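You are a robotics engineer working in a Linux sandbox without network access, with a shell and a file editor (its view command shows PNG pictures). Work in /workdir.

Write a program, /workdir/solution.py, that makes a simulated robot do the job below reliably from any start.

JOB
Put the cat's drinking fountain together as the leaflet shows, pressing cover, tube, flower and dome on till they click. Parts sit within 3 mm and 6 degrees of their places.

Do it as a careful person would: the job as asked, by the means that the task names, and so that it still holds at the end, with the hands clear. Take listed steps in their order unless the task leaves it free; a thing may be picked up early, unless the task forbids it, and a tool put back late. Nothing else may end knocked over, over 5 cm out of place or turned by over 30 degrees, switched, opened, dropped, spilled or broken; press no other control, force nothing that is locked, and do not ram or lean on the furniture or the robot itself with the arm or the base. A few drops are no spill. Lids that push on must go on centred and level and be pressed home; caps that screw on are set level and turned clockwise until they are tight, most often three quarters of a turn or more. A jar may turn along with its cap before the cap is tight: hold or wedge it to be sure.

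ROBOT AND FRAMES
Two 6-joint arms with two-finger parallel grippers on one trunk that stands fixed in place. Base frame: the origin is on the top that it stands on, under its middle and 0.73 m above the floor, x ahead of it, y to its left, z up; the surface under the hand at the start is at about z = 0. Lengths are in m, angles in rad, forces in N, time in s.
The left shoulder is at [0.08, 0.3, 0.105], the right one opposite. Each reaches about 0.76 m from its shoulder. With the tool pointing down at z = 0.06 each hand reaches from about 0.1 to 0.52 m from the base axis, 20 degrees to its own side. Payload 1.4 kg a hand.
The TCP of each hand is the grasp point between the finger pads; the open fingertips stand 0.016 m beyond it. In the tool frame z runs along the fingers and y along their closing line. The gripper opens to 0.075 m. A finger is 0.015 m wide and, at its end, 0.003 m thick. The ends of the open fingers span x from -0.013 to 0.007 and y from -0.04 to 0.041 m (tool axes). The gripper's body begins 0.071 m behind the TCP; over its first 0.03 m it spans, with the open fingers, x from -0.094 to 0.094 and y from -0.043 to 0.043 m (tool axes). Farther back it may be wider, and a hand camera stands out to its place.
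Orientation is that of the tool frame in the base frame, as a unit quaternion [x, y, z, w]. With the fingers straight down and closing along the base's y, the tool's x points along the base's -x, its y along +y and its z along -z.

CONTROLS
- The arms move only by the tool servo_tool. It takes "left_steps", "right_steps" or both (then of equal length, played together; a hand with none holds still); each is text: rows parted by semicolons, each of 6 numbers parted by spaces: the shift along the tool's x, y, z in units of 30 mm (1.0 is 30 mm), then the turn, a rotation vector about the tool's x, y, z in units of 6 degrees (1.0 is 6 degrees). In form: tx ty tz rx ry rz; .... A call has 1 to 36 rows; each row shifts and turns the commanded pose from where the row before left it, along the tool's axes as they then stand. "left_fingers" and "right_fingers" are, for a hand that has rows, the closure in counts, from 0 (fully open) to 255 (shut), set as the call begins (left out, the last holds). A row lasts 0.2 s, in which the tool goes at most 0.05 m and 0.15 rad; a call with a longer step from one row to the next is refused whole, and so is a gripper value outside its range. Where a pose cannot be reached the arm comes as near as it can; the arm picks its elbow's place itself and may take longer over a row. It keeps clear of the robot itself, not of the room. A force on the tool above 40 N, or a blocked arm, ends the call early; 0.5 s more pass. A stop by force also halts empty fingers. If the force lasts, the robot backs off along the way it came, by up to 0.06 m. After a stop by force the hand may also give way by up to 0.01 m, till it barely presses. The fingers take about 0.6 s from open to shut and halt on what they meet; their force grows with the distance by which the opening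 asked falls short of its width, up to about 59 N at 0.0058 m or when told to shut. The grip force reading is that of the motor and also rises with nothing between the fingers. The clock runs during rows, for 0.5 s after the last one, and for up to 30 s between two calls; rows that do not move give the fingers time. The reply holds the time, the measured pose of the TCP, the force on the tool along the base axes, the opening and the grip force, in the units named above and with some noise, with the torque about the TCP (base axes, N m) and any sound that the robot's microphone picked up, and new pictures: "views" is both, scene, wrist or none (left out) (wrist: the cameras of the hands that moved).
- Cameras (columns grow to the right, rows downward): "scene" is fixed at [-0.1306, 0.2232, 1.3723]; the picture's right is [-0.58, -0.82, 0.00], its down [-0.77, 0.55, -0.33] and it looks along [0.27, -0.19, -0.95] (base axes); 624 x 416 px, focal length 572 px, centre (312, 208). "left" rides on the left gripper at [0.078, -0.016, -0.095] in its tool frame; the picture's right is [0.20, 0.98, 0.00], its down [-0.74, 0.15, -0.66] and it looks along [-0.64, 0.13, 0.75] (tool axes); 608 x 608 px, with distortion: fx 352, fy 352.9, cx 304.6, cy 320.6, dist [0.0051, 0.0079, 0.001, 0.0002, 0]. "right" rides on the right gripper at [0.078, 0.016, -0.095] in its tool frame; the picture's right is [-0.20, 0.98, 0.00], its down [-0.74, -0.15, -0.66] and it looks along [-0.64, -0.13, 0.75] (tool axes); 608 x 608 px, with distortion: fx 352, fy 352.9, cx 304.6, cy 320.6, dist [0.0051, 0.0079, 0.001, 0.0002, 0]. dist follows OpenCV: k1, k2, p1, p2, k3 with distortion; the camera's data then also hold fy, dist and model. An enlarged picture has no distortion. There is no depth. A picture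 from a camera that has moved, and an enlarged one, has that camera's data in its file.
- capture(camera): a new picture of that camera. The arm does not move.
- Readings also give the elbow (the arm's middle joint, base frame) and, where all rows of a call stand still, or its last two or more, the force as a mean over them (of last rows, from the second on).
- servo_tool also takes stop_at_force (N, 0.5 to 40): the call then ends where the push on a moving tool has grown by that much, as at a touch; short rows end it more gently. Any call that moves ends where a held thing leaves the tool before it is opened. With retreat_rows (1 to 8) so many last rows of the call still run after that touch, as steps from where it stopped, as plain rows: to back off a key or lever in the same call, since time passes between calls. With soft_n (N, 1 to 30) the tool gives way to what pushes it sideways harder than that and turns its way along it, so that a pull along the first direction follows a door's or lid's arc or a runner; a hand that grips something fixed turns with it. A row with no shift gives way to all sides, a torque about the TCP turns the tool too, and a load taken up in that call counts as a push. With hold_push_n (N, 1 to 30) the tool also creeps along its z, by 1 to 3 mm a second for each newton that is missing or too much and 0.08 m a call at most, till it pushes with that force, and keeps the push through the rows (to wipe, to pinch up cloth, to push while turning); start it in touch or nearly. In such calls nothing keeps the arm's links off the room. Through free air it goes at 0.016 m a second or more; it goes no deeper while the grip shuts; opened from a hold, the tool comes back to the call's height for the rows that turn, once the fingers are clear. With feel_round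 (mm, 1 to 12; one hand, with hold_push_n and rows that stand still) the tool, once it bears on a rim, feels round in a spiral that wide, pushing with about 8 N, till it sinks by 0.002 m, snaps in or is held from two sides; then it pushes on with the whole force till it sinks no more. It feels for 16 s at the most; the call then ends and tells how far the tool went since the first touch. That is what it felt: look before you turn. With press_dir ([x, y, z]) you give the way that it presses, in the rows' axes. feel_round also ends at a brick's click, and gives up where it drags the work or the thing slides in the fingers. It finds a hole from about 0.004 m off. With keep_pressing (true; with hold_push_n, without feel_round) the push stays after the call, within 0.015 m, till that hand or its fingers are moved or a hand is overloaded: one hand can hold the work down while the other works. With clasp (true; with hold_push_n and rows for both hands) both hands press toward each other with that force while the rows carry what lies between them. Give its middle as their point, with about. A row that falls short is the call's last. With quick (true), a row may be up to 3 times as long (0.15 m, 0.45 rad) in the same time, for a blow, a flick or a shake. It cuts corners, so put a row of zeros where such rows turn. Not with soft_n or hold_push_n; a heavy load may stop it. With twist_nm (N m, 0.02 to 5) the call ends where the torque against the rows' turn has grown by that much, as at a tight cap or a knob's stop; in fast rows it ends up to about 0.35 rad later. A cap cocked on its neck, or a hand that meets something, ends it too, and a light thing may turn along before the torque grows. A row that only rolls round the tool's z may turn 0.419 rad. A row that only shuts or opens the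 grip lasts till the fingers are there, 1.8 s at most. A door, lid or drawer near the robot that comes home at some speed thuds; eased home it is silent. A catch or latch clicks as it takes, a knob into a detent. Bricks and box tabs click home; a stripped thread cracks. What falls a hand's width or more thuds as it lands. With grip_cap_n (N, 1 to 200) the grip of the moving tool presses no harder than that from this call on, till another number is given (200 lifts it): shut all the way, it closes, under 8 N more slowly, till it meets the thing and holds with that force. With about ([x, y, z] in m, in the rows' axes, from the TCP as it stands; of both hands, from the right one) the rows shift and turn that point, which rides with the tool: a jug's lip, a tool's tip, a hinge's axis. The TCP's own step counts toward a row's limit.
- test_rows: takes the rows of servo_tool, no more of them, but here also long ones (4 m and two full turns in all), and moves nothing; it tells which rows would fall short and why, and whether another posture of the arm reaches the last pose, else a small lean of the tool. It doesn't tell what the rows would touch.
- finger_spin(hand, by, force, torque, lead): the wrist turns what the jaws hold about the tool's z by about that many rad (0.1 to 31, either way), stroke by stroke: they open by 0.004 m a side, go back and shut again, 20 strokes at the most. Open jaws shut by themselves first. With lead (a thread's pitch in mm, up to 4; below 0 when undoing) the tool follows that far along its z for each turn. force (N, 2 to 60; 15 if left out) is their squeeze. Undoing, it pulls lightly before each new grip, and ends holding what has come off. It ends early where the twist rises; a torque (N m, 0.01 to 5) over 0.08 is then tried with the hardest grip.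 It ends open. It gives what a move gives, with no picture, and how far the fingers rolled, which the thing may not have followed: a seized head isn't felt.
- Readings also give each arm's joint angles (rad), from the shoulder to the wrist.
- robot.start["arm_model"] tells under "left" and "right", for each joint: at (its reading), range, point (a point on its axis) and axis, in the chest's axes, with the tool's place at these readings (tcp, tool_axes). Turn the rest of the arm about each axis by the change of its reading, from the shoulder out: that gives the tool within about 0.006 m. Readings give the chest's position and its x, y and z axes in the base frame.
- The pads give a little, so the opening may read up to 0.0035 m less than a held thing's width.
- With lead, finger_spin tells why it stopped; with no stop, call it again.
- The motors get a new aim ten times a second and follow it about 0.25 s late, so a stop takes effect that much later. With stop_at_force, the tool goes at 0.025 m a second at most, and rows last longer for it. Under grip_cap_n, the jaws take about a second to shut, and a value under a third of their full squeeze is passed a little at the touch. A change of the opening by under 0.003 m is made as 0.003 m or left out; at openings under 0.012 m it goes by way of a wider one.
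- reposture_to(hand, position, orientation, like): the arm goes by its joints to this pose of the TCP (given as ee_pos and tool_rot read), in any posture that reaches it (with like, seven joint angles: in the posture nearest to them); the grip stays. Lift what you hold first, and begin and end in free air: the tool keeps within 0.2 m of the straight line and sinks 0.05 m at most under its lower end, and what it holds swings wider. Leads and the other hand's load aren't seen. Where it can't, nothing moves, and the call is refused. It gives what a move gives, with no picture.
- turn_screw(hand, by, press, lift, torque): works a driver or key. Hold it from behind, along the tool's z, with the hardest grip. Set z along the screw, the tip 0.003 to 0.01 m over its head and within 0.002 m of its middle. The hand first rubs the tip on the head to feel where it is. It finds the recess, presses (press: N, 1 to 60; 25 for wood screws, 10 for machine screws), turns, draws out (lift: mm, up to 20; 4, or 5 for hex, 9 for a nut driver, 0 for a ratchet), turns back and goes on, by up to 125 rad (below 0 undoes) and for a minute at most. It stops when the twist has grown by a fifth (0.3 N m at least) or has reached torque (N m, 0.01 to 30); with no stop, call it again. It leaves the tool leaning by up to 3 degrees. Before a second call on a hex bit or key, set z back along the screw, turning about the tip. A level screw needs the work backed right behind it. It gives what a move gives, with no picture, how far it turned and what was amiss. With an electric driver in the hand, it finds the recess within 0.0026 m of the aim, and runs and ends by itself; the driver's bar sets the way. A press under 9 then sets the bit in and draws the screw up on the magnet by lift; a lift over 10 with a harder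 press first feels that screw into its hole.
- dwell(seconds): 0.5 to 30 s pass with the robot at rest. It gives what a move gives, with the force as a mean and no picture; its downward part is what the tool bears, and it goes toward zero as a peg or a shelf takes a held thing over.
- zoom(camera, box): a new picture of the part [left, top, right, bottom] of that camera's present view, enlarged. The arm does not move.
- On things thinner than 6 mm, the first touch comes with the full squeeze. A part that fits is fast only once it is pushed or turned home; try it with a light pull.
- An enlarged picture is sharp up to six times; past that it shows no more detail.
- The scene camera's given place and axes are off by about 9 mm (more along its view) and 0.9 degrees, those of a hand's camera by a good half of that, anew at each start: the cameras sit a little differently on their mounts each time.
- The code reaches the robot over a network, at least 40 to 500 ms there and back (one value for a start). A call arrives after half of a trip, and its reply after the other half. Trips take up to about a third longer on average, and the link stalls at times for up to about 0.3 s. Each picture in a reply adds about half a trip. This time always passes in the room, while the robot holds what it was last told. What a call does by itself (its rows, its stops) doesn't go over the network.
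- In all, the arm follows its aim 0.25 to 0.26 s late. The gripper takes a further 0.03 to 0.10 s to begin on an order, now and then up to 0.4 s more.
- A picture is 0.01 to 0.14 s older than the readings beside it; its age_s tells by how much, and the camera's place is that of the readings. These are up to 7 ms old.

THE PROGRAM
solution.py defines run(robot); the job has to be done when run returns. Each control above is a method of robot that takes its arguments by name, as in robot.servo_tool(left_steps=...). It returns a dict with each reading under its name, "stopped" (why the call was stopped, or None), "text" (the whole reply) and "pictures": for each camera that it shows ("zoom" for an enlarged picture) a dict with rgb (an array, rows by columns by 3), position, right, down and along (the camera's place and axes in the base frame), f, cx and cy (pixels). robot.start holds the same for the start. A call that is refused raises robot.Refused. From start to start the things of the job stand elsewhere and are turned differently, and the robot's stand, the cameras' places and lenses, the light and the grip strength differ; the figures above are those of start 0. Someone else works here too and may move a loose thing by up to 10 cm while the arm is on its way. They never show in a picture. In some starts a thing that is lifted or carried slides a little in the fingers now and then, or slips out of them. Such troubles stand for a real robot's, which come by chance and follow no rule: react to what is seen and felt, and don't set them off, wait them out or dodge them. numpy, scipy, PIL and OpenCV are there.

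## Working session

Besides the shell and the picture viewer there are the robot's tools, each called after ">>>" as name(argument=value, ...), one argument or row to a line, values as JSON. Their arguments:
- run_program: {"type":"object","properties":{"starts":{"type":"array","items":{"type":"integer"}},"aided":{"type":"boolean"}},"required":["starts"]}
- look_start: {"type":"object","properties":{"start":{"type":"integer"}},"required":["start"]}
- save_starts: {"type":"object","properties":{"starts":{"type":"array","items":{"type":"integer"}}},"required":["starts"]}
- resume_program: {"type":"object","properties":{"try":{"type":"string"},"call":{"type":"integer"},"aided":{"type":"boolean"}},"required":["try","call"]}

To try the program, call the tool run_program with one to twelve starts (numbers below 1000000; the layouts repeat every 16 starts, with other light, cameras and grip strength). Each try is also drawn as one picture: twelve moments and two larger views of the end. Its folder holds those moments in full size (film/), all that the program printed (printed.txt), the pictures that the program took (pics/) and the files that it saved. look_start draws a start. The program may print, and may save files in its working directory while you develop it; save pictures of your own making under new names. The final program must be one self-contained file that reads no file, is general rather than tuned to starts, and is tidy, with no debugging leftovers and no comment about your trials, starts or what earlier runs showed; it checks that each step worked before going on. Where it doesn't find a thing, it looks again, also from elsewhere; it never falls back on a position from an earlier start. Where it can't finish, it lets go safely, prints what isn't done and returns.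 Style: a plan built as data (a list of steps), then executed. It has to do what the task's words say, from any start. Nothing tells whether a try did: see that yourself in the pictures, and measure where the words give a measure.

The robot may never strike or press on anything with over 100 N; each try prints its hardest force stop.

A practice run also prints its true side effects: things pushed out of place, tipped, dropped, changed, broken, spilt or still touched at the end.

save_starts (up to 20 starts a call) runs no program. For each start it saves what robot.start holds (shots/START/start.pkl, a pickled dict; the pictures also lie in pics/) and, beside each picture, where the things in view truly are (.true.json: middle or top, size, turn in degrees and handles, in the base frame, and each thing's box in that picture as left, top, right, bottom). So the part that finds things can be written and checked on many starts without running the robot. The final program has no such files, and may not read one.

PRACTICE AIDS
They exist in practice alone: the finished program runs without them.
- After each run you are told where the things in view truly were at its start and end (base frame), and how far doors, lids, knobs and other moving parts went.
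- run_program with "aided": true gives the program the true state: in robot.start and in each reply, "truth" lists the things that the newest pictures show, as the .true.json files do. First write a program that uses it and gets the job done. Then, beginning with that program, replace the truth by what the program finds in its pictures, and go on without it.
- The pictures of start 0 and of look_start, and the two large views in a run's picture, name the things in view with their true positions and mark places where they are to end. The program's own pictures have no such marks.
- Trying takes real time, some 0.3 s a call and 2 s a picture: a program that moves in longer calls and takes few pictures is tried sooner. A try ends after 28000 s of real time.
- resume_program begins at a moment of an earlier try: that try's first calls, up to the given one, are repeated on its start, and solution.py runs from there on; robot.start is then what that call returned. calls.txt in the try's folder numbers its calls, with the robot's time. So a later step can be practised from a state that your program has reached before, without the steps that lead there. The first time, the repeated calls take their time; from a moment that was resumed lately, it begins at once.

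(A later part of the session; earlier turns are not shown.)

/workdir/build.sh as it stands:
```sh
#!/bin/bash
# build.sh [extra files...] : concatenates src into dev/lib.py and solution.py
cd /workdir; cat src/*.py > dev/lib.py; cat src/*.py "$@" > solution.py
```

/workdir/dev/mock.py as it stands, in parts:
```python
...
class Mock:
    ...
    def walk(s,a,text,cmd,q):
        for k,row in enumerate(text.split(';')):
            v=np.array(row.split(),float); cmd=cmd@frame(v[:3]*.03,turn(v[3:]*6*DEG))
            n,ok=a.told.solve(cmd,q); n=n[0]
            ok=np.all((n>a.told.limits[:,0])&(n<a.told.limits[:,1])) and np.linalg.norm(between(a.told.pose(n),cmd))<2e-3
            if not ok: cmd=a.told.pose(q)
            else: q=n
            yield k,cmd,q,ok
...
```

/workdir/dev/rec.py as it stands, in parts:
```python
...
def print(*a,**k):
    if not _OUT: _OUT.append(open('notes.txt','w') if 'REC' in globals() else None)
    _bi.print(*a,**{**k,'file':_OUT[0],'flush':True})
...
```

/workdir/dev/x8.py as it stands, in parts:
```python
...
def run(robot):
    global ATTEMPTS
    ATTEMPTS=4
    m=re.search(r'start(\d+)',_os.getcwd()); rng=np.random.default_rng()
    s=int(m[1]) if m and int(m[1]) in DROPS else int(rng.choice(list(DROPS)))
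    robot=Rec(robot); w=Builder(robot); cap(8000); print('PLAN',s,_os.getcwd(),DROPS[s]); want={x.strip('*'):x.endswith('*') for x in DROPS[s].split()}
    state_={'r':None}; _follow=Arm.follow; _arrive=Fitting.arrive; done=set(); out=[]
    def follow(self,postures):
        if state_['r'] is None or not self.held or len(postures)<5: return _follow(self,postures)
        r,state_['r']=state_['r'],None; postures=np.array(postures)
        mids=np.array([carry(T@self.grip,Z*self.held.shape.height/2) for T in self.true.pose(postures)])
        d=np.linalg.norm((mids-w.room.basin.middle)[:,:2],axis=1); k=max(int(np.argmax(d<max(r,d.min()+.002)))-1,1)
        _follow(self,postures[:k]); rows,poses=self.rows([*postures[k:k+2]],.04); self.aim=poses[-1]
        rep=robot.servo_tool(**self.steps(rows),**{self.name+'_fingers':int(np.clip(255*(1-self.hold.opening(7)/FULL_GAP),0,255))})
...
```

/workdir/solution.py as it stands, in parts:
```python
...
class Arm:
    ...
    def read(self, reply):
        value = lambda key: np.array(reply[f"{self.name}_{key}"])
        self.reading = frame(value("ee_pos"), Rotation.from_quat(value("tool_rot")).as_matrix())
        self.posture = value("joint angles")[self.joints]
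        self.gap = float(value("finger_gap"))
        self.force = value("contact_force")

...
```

```bash
cd /workdir; wc -l src/*.py; ls runs | tail -30
```

```text
    89 src/00_head.py
   183 src/10_shape.py
    50 src/15_parts.py
   142 src/20_view.py
   115 src/25_fit.py
   494 src/30_arm.py
   190 src/40_find.py
   237 src/45_room.py
   157 src/50_space.py
   234 src/55_scout.py
   242 src/60_handle.py
   483 src/70_build.py
  2616 total
042_start151
042_start152
042_start153
042_start154
042_start156
042_start157
043_start160
043_start161
043_start162
043_start163
043_start164
043_start165
043_start166
043_start167
043_start168
043_start169
043_start170
043_start171
044_start172
044_start173
044_start174
044_start175
044_start176
044_start177
044_start178
044_start179
044_start180
044_start181
044_start182
044_start183
```

```bash
cd /workdir && sed -n 1,6p dev/x7.py >> dev/rec.py && sed -i 1,6d dev/x7.py && sed -i 's/cap(8000)/cap(CAP)/' dev/x8.py && sed -i '1i CAP=800' dev/x8.py && ./build.sh dev/rec.py dev/x8.py && python -m pyflakes solution.py 2>&1 | head; python - <<'E'
import ast,builtins,sys
src=open('/workdir/solution.py').read()
ns={}; exec(compile(src,'s','exec'),ns)
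names={n.id for n in ast.walk(ast.parse(src)) if isinstance(n,ast.Name) and isinstance(n.ctx,ast.Load)}
stored={n.id for n in ast.walk(ast.parse(src)) if isinstance(n,ast.Name) and isinstance(n.ctx,ast.Store)}|{a.arg for n in ast.walk(ast.parse(src)) if isinstance(n,ast.arguments) for a in n.args+n.kwonlyargs+[x for x in (n.vararg,n.kwarg) if x]}|{n.name for n in ast.walk(ast.parse(src)) if isinstance(n,(ast.FunctionDef,ast.ClassDef))}|{n.name for n in ast.walk(ast.parse(src)) if isinstance(n,ast.ExceptHandler)}
print(sorted(x for x in names if x not in ns and not hasattr(builtins,x) and x not in stored))
E
```

```text
python3.13: No module named pyflakes
['REC']
```

```bash
cd /workdir && cat src/45_room.py src/55_scout.py
```

```text
# ---------------------------------------------------------------- what stands where

@dataclass(eq=False)
class Thing:
    kind: str
    pose: np.ndarray = None         # None while it is not known, or the thing is in a hand
    fitted: bool = False            # whether it has been built into the fountain
    last_seen: np.ndarray = None    # where to start looking for it once it is lost
    top_known: bool = False         # for a thing whose ends look alike

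    def __post_init__(self):
        self.shape = SHAPES[self.kind]

    @property
    def middle(self):
        return carry(self.pose, Z * self.shape.height / 2)

    def right_way_up(self, grip):
        """The same grip; if either end may be the thing's top, it is the one nearer the hand."""
        flips = self.shape.flips[:1 if self.top_known else 2]
        return min((grip @ flip for flip in flips), key=lambda option: option[2, 2])

    def lose(self):
        self.last_seen, self.pose = self.middle, None
        self.fitted = self.top_known = False


BOARD_STUDS = {"holder": (-108 * MM, 60 * MM, BOARD_TOP), "peg": (-108 * MM, -60 * MM, BOARD_TOP)}
TRUNK = [post(47, (0, 0, 0), (0, 0, 46)), box((-39, 39), (-39, 39), (0, 96)),
         post(20, (0, 0, 90), (-140, 0, 400))]
ARM_FOOT = box((20, 104), (190, 395), (0, 12))
ARM_COLUMN = box((15, 100), (260, 340), (0, 120))       # generous, as the shoulder turns within it


@lru_cache(None)
def robot_clouds():
    column, foot = ARM_COLUMN.skin(5 * MM), ARM_FOOT.skin(5 * MM)
    return [np.vstack([column, column * [1, -1, 1]]), foot, foot * [1, -1, 1],
            np.vstack([block.skin(5 * MM) for block in TRUNK])]


class Relief:
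    """How high the things stand on the map, for finding a shape that has fallen into or onto them."""
    PLAY = 6 * MM       # how far off its guesses may be
    TIPS = np.mgrid[-42:43:7, -42:43:7, 0:1].reshape(3, -1).T * DEG
    SHIFTS = np.mgrid[-4:5:4, -4:5:4, 0:1].reshape(3, -1, 1).transpose(1, 2, 0) * MM

    def __init__(self, room, shape):
        self.heights = room.floor(np.c_[TopView.PLACES, TopView.PLACES[:, 0] * 0]).reshape(TopView.SIZE)
        wide, narrow = np.zeros((2, *TopView.SIZE), np.float32)
        for other, pose in room.solids():
            points, layer = carry(pose, other.skin), np.zeros(TopView.SIZE)
            np.maximum.at(layer, TopView.cells(points), points[:, 2])
            layer = cv2.morphologyEx(layer, cv2.MORPH_CLOSE, np.ones((3, 3)))
            on_top = layer > self.heights
            wide[on_top] = other.radius > 0.05 and other is not shape
            narrow[on_top], self.heights[on_top] = 1 - wide[on_top], layer[on_top]
        apart = cv2.distanceTransform(np.uint8(wide == 0), cv2.DIST_L2, 3) * TopView.CELL
        self.taken = np.maximum(narrow, apart > 2 * shape.radius + 0.02)
        disc = cv2.getStructuringElement(cv2.MORPH_ELLIPSE, [int(shape.radius / TopView.CELL) | 1] * 2)
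        self.level = cv2.morphologyEx(self.heights, cv2.MORPH_CLOSE, disc) + 10 * MM

    def resting(self, shape, pose):
        """The poses in which a thing may rest about there: tipped so that it can sink no lower."""
        skin = carry(pose, shape.skin[::7])
        middle, poses = skin.mean(0), []
        for tip in self.TIPS:
            points = (skin - middle) @ turn(tip).T + middle * [1, 1, 0]
            height = np.max(self.heights[TopView.cells(points + self.SHIFTS)] - points[:, 2], 1).min()
            poses.append(frame([*middle[:2], height], turn(tip)))
        heights = np.array(poses)[:, 2, 3] + 2 * MM * np.linalg.norm(self.TIPS, axis=1)
        lows = heights <= minimum_filter(heights.reshape(13, 13), 3).ravel()
        lows &= np.abs(self.TIPS).max(1) < 40 * DEG
        chosen = sorted(np.flatnonzero(lows), key=heights.__getitem__)[:4] or [np.argmin(heights)]
        return [poses[k] @ shifted(pose, -middle) for k in chosen]


class Room:
    """All that is known of the things round the robot."""
    PLAY = 1.5 * MM     # how far off the guesses may be of how a thing rests on the table

    def __init__(self):
        self.things = {}
        for kind in *LOOKS, *BOARD_STUDS:
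            for name in ("first filter", "second filter") if kind == "filter" else (kind,):
                self.things[name] = Thing(kind)
        self.board, self.basin = self.things.pop("board"), self.things["basin"]

    def __getitem__(self, name):
        return self.things[name]

    def standing(self, *without):
        return [thing for thing in self.things.values()
                if thing.pose is not None and thing not in without]

    def solids(self, *without):
        return [(thing.shape, thing.pose) for thing in self.standing(*without)]

    def clouds(self, *without):
        """Points all over each body that stands in the room."""
        return robot_clouds() + [carry(pose, shape.skin) for shape, pose in self.solids(*without)]

    def fence(self):
        """Points along the board's edge, and others that keep the hands from the furniture past
        its ends and its far side."""
        if self.board.pose is None:
            return np.zeros((0, 3))
        left = np.mgrid[0:0.25:0.01, 0.43:1, 0:0.16:0.01].reshape(3, -1).T
        right = np.mgrid[-0.23:0.25:0.01, -0.409:-0.51:-0.015, 0.083:0.14:0.01].reshape(3, -1).T
        right[:, 1] += 0.38 * np.minimum(right[:, 0] - 0.07, 0)
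        back = np.mgrid[0.24:1, -0.43:0.43:0.01, 0:0.3:0.01].reshape(3, -1).T
        edge = along(self.board.shape.lines[1], 2)[:, :3] * MM
        return carry(self.board.pose, np.vstack([left, right, back, edge]))

    def floor(self, points):
        """The height of the table or the board under each point."""
        if self.board.pose is None:
            return np.full(len(points), BOARD_TOP)
        local = np.abs(carry(inverse(self.board.pose), points)[:, :2])
        return BOARD_TOP * np.all(local < self.board.shape.corners.max(0)[:2], 1)

    def resting(self, shape, pose):
        """The poses in which a thing may rest there: level, or tipped over the board's edge."""
        skin = carry(pose, shape.skin[::7])
        high = self.floor(skin) > 0
        steps = [np.zeros(3)]
        if 0.1 < high.mean() < 0.97:
            axis = unit(np.cross(Z, skin[~high].mean(0) - skin[high].mean(0)))
            steps += [axis * share * min(30 * DEG, BOARD_TOP / shape.radius) for share in (0.5, 0.9)]
        poses, middle = [], frame(skin.mean(0))
        for step in steps:
            tipped = nudged(middle, np.r_[0, 0, 0, step]) @ inverse(middle) @ pose
            points = carry(tipped, shape.skin[::7])
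            poses.append(shifted(tipped, Z * np.max(self.floor(points) - points[:, 2])))
        return poses

    def examine(self, thing, guess, views, shift=6 * MM, tilt=4 * DEG, most=3):
        """Fits a thing near a guessed pose in up to three views; None if none shows the place."""
        shape, others = thing.shape, self.solids(thing)
        chosen = best_views(views, shape, guess, most, others)
        if not chosen:
            return None
        pivot = Z * shape.height * (0.8 if guess[2, 2] > 0.5 else 0.5)
        doubt = doubt_of([shift, shift, 3 * MM], tilt, spin_doubt(shape), guess[:3, :3], pivot)
        spins = np.arange(0, 60, 15) if shape.fold == 6 and most > 1 else [0]
        fits = [max((locate(chosen[:1], shape, guess @ frame(rotation=turn(spin * DEG * Z)), doubt, others)
                     for spin in spins), key=lambda fit: fit.support)]
        if thing.kind == "dish":
            guess = fix_spin(chosen[0], shape, fits[0].pose, others)
            fits = [refine(chosen[:1], shape, guess, guess, doubt, others)]
        for view in chosen[1:]:
            last = fits[-1]
            slack = doubt_of(2.2 * MM, 0.5 * DEG, spin_doubt(shape) / 16, last.pose[:3, :3])
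            fits.append(locate([view], shape, last.pose, last.doubt + slack, others, keep=2))
        weights, supports = [3, 2, 1][:len(fits)], [fit.support for fit in fits]
        support = min(np.average(supports, weights=weights), 0.2 + min(supports[:2]))
        return Fit(fits[-1].pose, support, np.average([fit.count for fit in fits], weights=weights),
                   fits[-1].doubt)

    def best_way(self, thing, guesses, views, relief=None):
        """Of the guessed ways for a thing to lie at one place, the one that explains most edges."""
        if thing is self.board:
            return self.examine(thing, guesses[0], views, tilt=0.3 * DEG)
        shape, usual, ground = thing.shape, LOOKS[thing.kind].leans[0] * DEG, relief or self
        tilt = min(5 * DEG, ground.PLAY / shape.radius)

        def merit(pose, fit):
            if fit is None or abs((fit.pose - pose)[2] @ [0, 0, shape.height / 2, 1]) > 5.5 * MM + ground.PLAY:
                return -np.inf
            odds = 1 if abs(angle(fit.pose[:3, 2], Z) - usual) < 40 * DEG else 0.7
            return (fit.support - 0.25) * fit.count * odds

        poses = [pose for guess in guesses for pose in ground.resting(shape, guess)]
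        if len(poses) > 9:
            poses.sort(key=lambda pose: -merit(pose, self.examine(thing, pose, views, tilt=tilt, most=1)))
            del poses[4:]
        tried = [(pose, self.examine(thing, pose, views, tilt=tilt)) for pose in poses]
        best = max(tried, key=lambda pair: merit(*pair))
        return best[1] if merit(*best) > -np.inf else None

    def suspects(self, thing, top, views, relief=None):
        """Fits at the places of the map where a thing may be, the likeliest first."""
        thing.pose, found = None, []
        taken = relief.taken if relief else top.covered(self.clouds(), thing.shape.radius > 0.05)
        for score, guesses in top.candidates(thing.kind, taken, 7):
            fit = (self.best_way(thing, guesses, views, relief)
                   or Fit(self.resting(thing.shape, guesses[0])[0], 0.2, 0, None))
            fit.support *= min(1, 0.4 + 4 * fit.count / len(thing.shape.fixed_edges))
            near = (thing.last_seen is not None
                    and np.linalg.norm((fit.pose[:3, 3] - thing.last_seen)[:2]) < 0.125)
            found.append((fit.support + 0.06 * min(score, 3) + 0.12 * near, fit))
            if fit.support > 0.64:
                break
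        return [fit for _, fit in sorted(found, key=lambda pair: -pair[0])]

    def fallen(self, thing, views):
        """Fits at the places in or on other things where a thing may lie, the likeliest first."""
        thing.pose = None
        relief = Relief(self, thing.shape)
        fits = self.suspects(thing, TopView(views, relief.level, self.solids()), views, relief)
        return [fit for fit in fits if fit.support > 0.4]

    def find(self, thing, top, views):
        """Looks for a thing on the map; tells whether it was found."""
        for fit in self.suspects(thing, top, views)[:1]:
            thing.pose = fit.pose if fit.support > 0.38 else None
        return thing.pose is not None

    def find_studs(self, views):
        """Finds what is fixed to the board, and by that where the board lies along its length."""
        def places(kind, shift):
            self[kind].pose = self.board.pose @ frame(BOARD_STUDS[kind] + shift * MM * Y)
            pairs = self.sightings(self[kind], views, doubt_of([3 * MM, 4 * MM, 0.3 * MM], 0.3 * DEG))[2]
            return [self[kind].pose[:3, 3], *(fit.pose[:3, 3] for _, fit in pairs)]

        best = []
        for shift in 0, 12, -12, 24, -24:
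            pair = [places(kind, shift) for kind in BOARD_STUDS]
            best = max(best, pair, key=lambda option: sum(map(len, option)))
            if sum(map(len, best)) > 11:
                break
        for kind, found in zip(BOARD_STUDS, best):
            self[kind].pose = frame(np.median(found, 0))
        aside = carry(inverse(self.board.pose), self["peg"].pose[:3, 3]) - BOARD_STUDS["peg"]
        self.board.pose = self.board.pose @ frame(aside * Y)

    def sightings(self, thing, views, doubt):
        """A level thing's shape, its height, and its fit in each view that shows enough of it."""
        shape, others, pairs = thing.shape, self.solids(thing), []
        points = carry(thing.pose, shape.fixed_edges[::8, :3] * MM)
        for view in views:
            if np.mean(~view.hidden(points, others)) > (0.12 if thing is self.board else 0.6):
                fit = locate([view], shape, thing.pose, doubt, others, keep=2)
                pairs += [(view, fit)] * (fit.support > 0.5)
        return shape, 0 if thing is self.board else self.floor(thing.pose[None, :3, 3])[0], pairs


# ---------------------------------------------------------------- looking round

# Tool poses as (heading toward the other arm, radius, height, outward pitch, roll).
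LOOKOUTS = [(-4, .36, .135, 4, 0), (40, .42, .18, 20, 0), (48, .31, .165, 6, 0), (60, .27, .16, 0, 80),
            (-10, .31, .18, 10, 110), (-20, .19, .16, 0, -45), (10, .23, .16, 0, -80),
            (40, .19, .16, 0, -80), (90, .23, .18, 10, -80), (60, .27, .18, 10, -80),
            (20, .42, .18, 20, -110)]
PARKED = (-5, .26, .16, 0, 0)


class Scout:
    """Moves the two arms through free air and looks at things."""

    def __init__(self, robot):
        self.room = Room()
        self.arms = left, right = Arm(robot, "left", self.room), Arm(robot, "right", self.room)
        left.other, right.other = right, left
        self.detours = cycle([(0, 0, 0, 0, 0), (10, -.02, .01, 4, 12), (-8, .02, .01, 4, -12)])

    def travel(self, arm, goal, onward=(), make_way=True):
        """Takes the arm to a posture, round whatever is in the way, provided that it could go on
        from there to the onward tool poses. The other arm may make way."""
        space, route = Space(self.room, arm), None
        postures = [arm.true.solve(tool, goal)[0][0] for tool in onward]
        if make_way and not arm.other.held and not self.parked(arm.other):
            if min(map(space.from_other_arm, [arm.true.pose(goal), *onward])) > 0.04:
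                with suppress(NoWay):
                    route = space.route(goal, postures, 1)
            if route is None:
                with suppress(NoWay):
                    self.park(arm.other)
                space = Space(self.room, arm)
        if route is None:
            route = space.route(goal, postures, 6)
        legs = [(*sweep(start, end, 0.028), end, end) for start, end in zip(route, route[1:])]
        arm.follow(np.vstack(legs)[:-1])

    def parked(self, arm):
        return np.abs(arm.posture - arm.posture_at(*PARKED)).max() < 0.1

    def park(self, arm):
        if not self.parked(arm):
            self.travel(arm, arm.posture_at(*PARKED), make_way=False)

    def tour(self):
        """Pictures of the whole table from the hands that are free, from other places each time."""
        views, lookouts = [], np.add(LOOKOUTS, next(self.detours))
        for arm in self.arms:
            for lookout in (*lookouts, PARKED) * (not arm.held):
                with suppress(NoWay):
                    self.travel(arm, arm.posture_at(*lookout))
                    views.append(arm.look())
        return views

    def recalibrate(self, views, sightings):
        calibrate(self.arms, [sighting for sighting in sightings if len(sighting[2]) > 1])
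        for view in views:
            view.arm.place_view(view)

    def survey(self):
        """Finds all things, and from their pictures the errors of the arms."""
        for arm in self.arms:
            arm.measure_mount()
        views = []
        for _ in range(3):
            views += self.tour()
            if self.understand(views):
                return
        raise Mishap("the basin or the board is nowhere to be seen")

    def understand(self, views):
        """Makes out the things in the pictures; tells whether basin and board are among them."""
        room, basin, best = self.room, self.room.basin, (None, 0, [])
        basin.pose = None
        top = TopView(views, BOARD_TOP + basin.shape.height)
        for _, (guess,) in top.candidates("basin", top.covered(room.clouds(), True), 3):
            basin.pose = shifted(guess, Z * BOARD_TOP)
            sighting = room.sightings(basin, views, doubt_of([14 * MM, 14 * MM, 8 * MM], 2.5 * DEG))
            best = max(best, sighting, key=lambda option: len(option[2]))
            if len(best[2]) > 5:
                break
        self.recalibrate(views, [best])
        if not (room.find(basin, TopView(views, BOARD_TOP + basin.shape.height), views)
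                and room.find(room.board, TopView(views, BOARD_TOP), views)):
            return False
        top = TopView(views, 0.025)
        for thing in room.things.values():
            if thing.shape.radius > 0.05 and thing is not basin:
                room.find(thing, top, views)
        level = [thing for thing in (room.board, *room.standing()) if angle(thing.pose[:3, 2], Z) < 2 * DEG]
        doubts = [doubt_of(4 * MM, 0.8 * DEG, spin_doubt(thing.shape) / 8) for thing in level]
        self.recalibrate(views, [room.sightings(thing, views, doubt) for thing, doubt in zip(level, doubts)])
        for thing in room.board, *room.standing():
            thing.pose = room.examine(thing, thing.pose, views, 3 * MM, 0.5 * DEG).pose
        for thing, height in (room.board, 0), (basin, BOARD_TOP):
            thing.pose = levelled(thing.pose, height)
        room.find_studs(views)
        top = TopView(views, 0.025)
        for thing in room.things.values():
            if thing.pose is None:
                room.find(thing, top, views)
        return True

    def vantage(self, arm, targets, elevation=55, apart=(), distance=0.19):
        """Takes the arm's camera where it has a good view of the targets (shape, pose): from
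        about that elevation, and across the lines of sight from the eyes in apart."""
        middle = np.mean([carry(pose, Z * shape.height / 2) for shape, pose in targets], 0)
        cameras = arm.true.pose(arm.lookouts) @ arm.mount
        outward = cameras[:, :3, 3] - middle
        lines = unit(outward)
        merits = -(((np.linalg.norm(outward, axis=1) - distance) / 0.08) ** 2
                   + (np.arccos(-np.sum(lines * cameras[:, :3, 2], 1)) / (24 * DEG)) ** 4
                   + ((np.arcsin(lines[:, 2]) / DEG - elevation) / 16) ** 2
                   + sum(4 * (lines @ unit(eye - middle)) ** 2 for eye in apart)
                   + 1.5 * span(arm.posture, arm.lookouts))
        merits -= 4 * arm.bad_luck(arm.lookouts)
        space, options = Space(self.room, arm), []
        solids = [(shape, pose) for shape, pose in (*self.room.solids(), *targets)
                  if np.linalg.norm(pose[:3, 3] - middle) < 0.15]
        for k in np.argsort(-merits)[:500]:
            if space.for_posture(arm.lookouts[k]).min() > 0.02:
                tool = arm.true.pose(arm.lookouts[k])
                seen = min(arm.camera(tool).share_seen(*target, solids) for target in targets)
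                options.append((merits[k] + 6 * seen + 4 * min(space.from_other_arm(tool) / 0.06, 1), k))
            if len(options) == 40:
                break
        for _, k in sorted(options, reverse=True)[:4]:
            try:
                return self.travel(arm, arm.lookouts[k])
            except NoWay:
                continue
        raise NoWay(f"the {arm.name} camera finds no place to look from")

    def nearest_arm(self, place):
        free = [arm for arm in self.arms if not arm.held]
        return min(free, key=lambda arm: np.linalg.norm(arm.told.points[0] - place))

    def inspect(self, thing):
        """Measures a thing from close by, from two sides; tells how well the pictures bear it out."""
        room, shape, arm, views = self.room, thing.shape, self.nearest_arm(thing.middle), []
        if not arm.other.held and np.linalg.norm(arm.other.tool[:3, 3] - thing.middle) < 0.13:
            with suppress(NoWay):
                self.park(arm.other)
        for _ in range(2):
            self.vantage(arm, [(shape, thing.pose)], 50, [view.eye for view in views], 0.17 + shape.radius)
            views.append(arm.look(surround(shape, thing.pose, 12 * MM)))
        guesses = [thing.pose, levelled(thing.pose)][:1 + (4 * DEG < angle(thing.pose[:3, 2], Z) < 40 * DEG)]
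        fits = [room.examine(thing, guess, views, 3 * MM, min(6 * DEG, 2 * MM / shape.radius))
                for guess in guesses]
        fit = max(filter(None, fits), key=lambda fit: fit.support, default=None)
        if fit is None or fit.support < 0.5:
            NOTE("doubtful", thing, fit, [])
            guesses = [shifted(pose, thing.middle * [1, 1, 0]) for pose in footprints(thing.kind)[1]]
            other = room.best_way(thing, guesses, views)
            if other and (fit is None or other.support > fit.support + 0.04):
                fit = other
        NOTE("inspect", thing, fit, views[-1:])
        if fit is None or fit.support < 0.42 or fit.count < 35:
            thing.pose = None
            return 0
        thing.pose = fit.pose
        return fit.support

    def follow_fountain(self, guide):
        """Measures anew where the fountain stands: by the guide or, if that is not about where
        it was, by the largest part in sight."""
        room, shift = self.room, np.zeros(3)
        built = {thing: thing.pose for thing in room.standing() if thing.fitted or thing is room.basin}
        try:
            if not self.inspect(guide):
                guide.pose, guide = built[guide], room["plate"] if room["plate"] in built else room.basin
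                self.seek(guide)
            found = (guide.pose - built[guide])[:3, 3] * [1, 1, 0]
            NOTE("fountain", found)
            shift = found * (np.linalg.norm(found) > 2 * MM + 0.06 * guide.shape.radius)
        finally:
            for thing, pose in built.items():
                thing.pose = shifted(pose, shift)

    def look_about(self, place):
        """Pictures of the surroundings of a place, from three sides."""
        arm, patch, views = self.nearest_arm(place), (SHAPES["plate"], frame(place)), []
        for _ in range(3):
            with suppress(NoWay):
                self.vantage(arm, [patch], 70, [view.eye for view in views[::2]], 0.3)
                views += [arm.look(), arm.look(surround(*patch, 0.035))]
        return views

    def leads(self, thing):
        """Poses at which a thing may be: where it was, near there, in the fountain, and anywhere
        on the table."""
        former, fountain, places = thing.pose, self.room.basin.middle, []
        if former is not None:
            thing.last_seen = thing.middle
            yield former
        if thing.last_seen is not None:
            places.append(thing.last_seen * [1, 1, 0])
            if np.linalg.norm((thing.last_seen - fountain)[:2]) < 0.17:
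                places.append(fountain)
        for place in *places, None:
            views = self.tour() if place is None else self.look_about(place)
            fits = self.room.suspects(thing, TopView(views, 0.02), views)[:3]
            again = former is not None and self.room.examine(thing, former, views)
            if again and again.support > 0.5:
                fits.insert(0, again)
            for fit in fits:
                NOTE("suspect", thing, fit, [])
                yield fit.pose
            for fit in self.room.fallen(thing, views)[:2]:
                NOTE("fallen", thing, fit, views[-1:])
                yield fit.pose

    def seek(self, thing):
        """Makes sure of where a loose thing is, looking farther and farther afield if need be."""
        former, known, best = thing.pose, thing.top_known, (0, None)
        thing.top_known = False
        for lead in self.leads(thing):
            thing.pose = lead
            with suppress(NoWay):
                best = max(best, (self.inspect(thing), thing.pose), key=lambda option: option[0])
            if best[0] > LOOKS[thing.kind].support:
                break
        thing.pose = best[1]
        if thing.pose is None:
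            raise Mishap(f"the {thing.kind} is nowhere to be seen")
        for flip in thing.shape.flips * known:
            if np.linalg.norm((thing.pose @ flip - former)[:3, 3]) < 6 * MM:
                thing.pose, thing.top_known = thing.pose @ flip, True


def NOTE(*a):
    pass
```

>>> run_program(
  starts=[172],
  aided=true,
)

```text
start 172: the program ran to its end; ended at 236 s after 133 calls; force stops 0; side effects: none; picture: runs/045_start172/film.png
truly, at the start (base frame, m): cordless pump middle [0.181, 0.048, 0.024], turned -53.0 degrees; impeller middle [0.108, 0.162, 0.012], turned -45.0 degrees; foam ring middle [0.196, -0.137, 0.019], turned 9.0 degrees; filter dish middle [0.5, 0.186, 0.021], turned -172.0 degrees; carbon filter middle [0.243, 0.307, 0.019], turned 90.0 degrees; carbon filter middle [0.243, -0.337, 0.019], turned -90.0 degrees; drinking plate middle [0.4, -0.225, 0.021], turned -90.0 degrees; impeller cover middle [0.187, -0.028, 0.021], turned -168.0 degrees; riser tube middle [0.21, -0.223, 0.017], turned -60.0 degrees; flower spout middle [0.305, 0.195, 0.022], turned -111.0 degrees; flower dome middle [0.093, -0.107, 0.009], turned -24.0 degrees; fountain leaflet middle [0.633, -0.16, 0.133], turned -90.0 degrees; fountain basin middle [0.375, -0.015, 0.047], turned -90.0 degrees; drying board middle [0.33, -0.015, 0.012], turned -90.0 degrees; linen napkin middle [0.568, -0.602, 0.131], its own corners [[0.735, -0.441, 0.132], [0.431, -0.437, 0.134], [0.413, -0.744, 0.131], [0.718, -0.749, 0.131]], 100% lying open
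truly, at the end (base frame, m): cordless pump middle [0.375, 0.037, 0.038], turned -88.0 degrees; impeller middle [0.108, 0.162, 0.012], turned -45.0 degrees; foam ring middle [0.196, -0.137, 0.019], turned 9.0 degrees; filter dish middle [0.5, 0.186, 0.021], turned -172.0 degrees; carbon filter middle [0.243, 0.307, 0.019], turned 90.0 degrees; carbon filter middle [0.243, -0.337, 0.019], turned -90.0 degrees; drinking plate middle [0.4, -0.225, 0.021], turned -90.0 degrees; impeller cover middle [0.187, -0.028, 0.021], turned -168.0 degrees; riser tube middle [0.211, -0.224, 0.017], turned -67.0 degrees; flower spout middle [0.305, 0.195, 0.022], turned -111.0 degrees; flower dome middle [0.093, -0.107, 0.009], turned -24.0 degrees; fountain basin middle [0.375, -0.015, 0.047], turned -90.0 degrees; drying board middle [0.33, -0.015, 0.012], turned -90.0 degrees; fountain leaflet middle [0.633, -0.16, 0.133], turned -90.0 degrees
ENDED 172 ['TIME'] real 809 cpu 80 rss 370
```

```bash
cd /workdir && cp solution.py dev/harness_045.py && cp final_A.py solution.py && cut -c1-220 runs/045_start172/notes.txt | tail -60
```

```text
PLAN 172 /workdir/runs/045_start172 pump* impeller* cover* foam* tube*
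#76 t89 STEP survey real 344 cpu 45 rss 370
CHECKPOINT survey call 76
#82 t126 inspect pump sup 0.62 n401 err[-2.1 -2.3  2.8] tilt 1.1/0 pic 1
#89 t142 take pump sup 0.65 n399 err[0.3 1.5 2.1] tilt 0.5/0 pic 2 [ 2.5  4.1 -0.7  1.3 -0.3 -0. ]
#93 t150 reached [ 0.3 -0.5  0.1 -0.1  0.  -0.3]
#94 t153 gap 0.0411
#97 t155 grip pump sup 0.65 n349 err[0.1 1.4 3.2] tilt 0.4/0 pic 3 [ 0.3  0.3  0.4 -0.   0.1 -0. ]
#100 t161   !! None thud
#100 t161 DROP pump [-8.7 18.2 89. ]
pump: the pump has slipped out of the fingers
#107 t172 inspect basin sup 0.59 n505 err[ 3.7 -1.4 -1.2] tilt 0.2/0 pic 4
#107 t172 fountain [ 2.2  2.3 -0. ]
#119 t184 suspect pump sup 0.39 n168 err[-252.4  141.2  -18.9] tilt 162.2/90 pic
#125 t203 doubtful pump sup 0.07 n180 err[-259.2  137.4  -15.9] tilt 168.2/90 pic
#125 t203 inspect pump sup 0.13 n157 err[-259.7  149.2  -12.1] tilt 98.0/90 pic 5
#125 t203 suspect pump sup 0.32 n315 err[-238.   106.3  -25.4] tilt 7.5/90 pic
#131 t220 doubtful pump sup 0.03 n388 err[-237.1  110.5  -27. ] tilt 1.8/90 pic
#131 t220 inspect pump sup 0.11 n225 err[-243.3  118.4  -12.5] tilt 87.7/90 pic 6
#131 t220 suspect pump sup 0.28 n164 err[96.6 86.7 -8.4] tilt 165.2/90 pic
TIME UP
```

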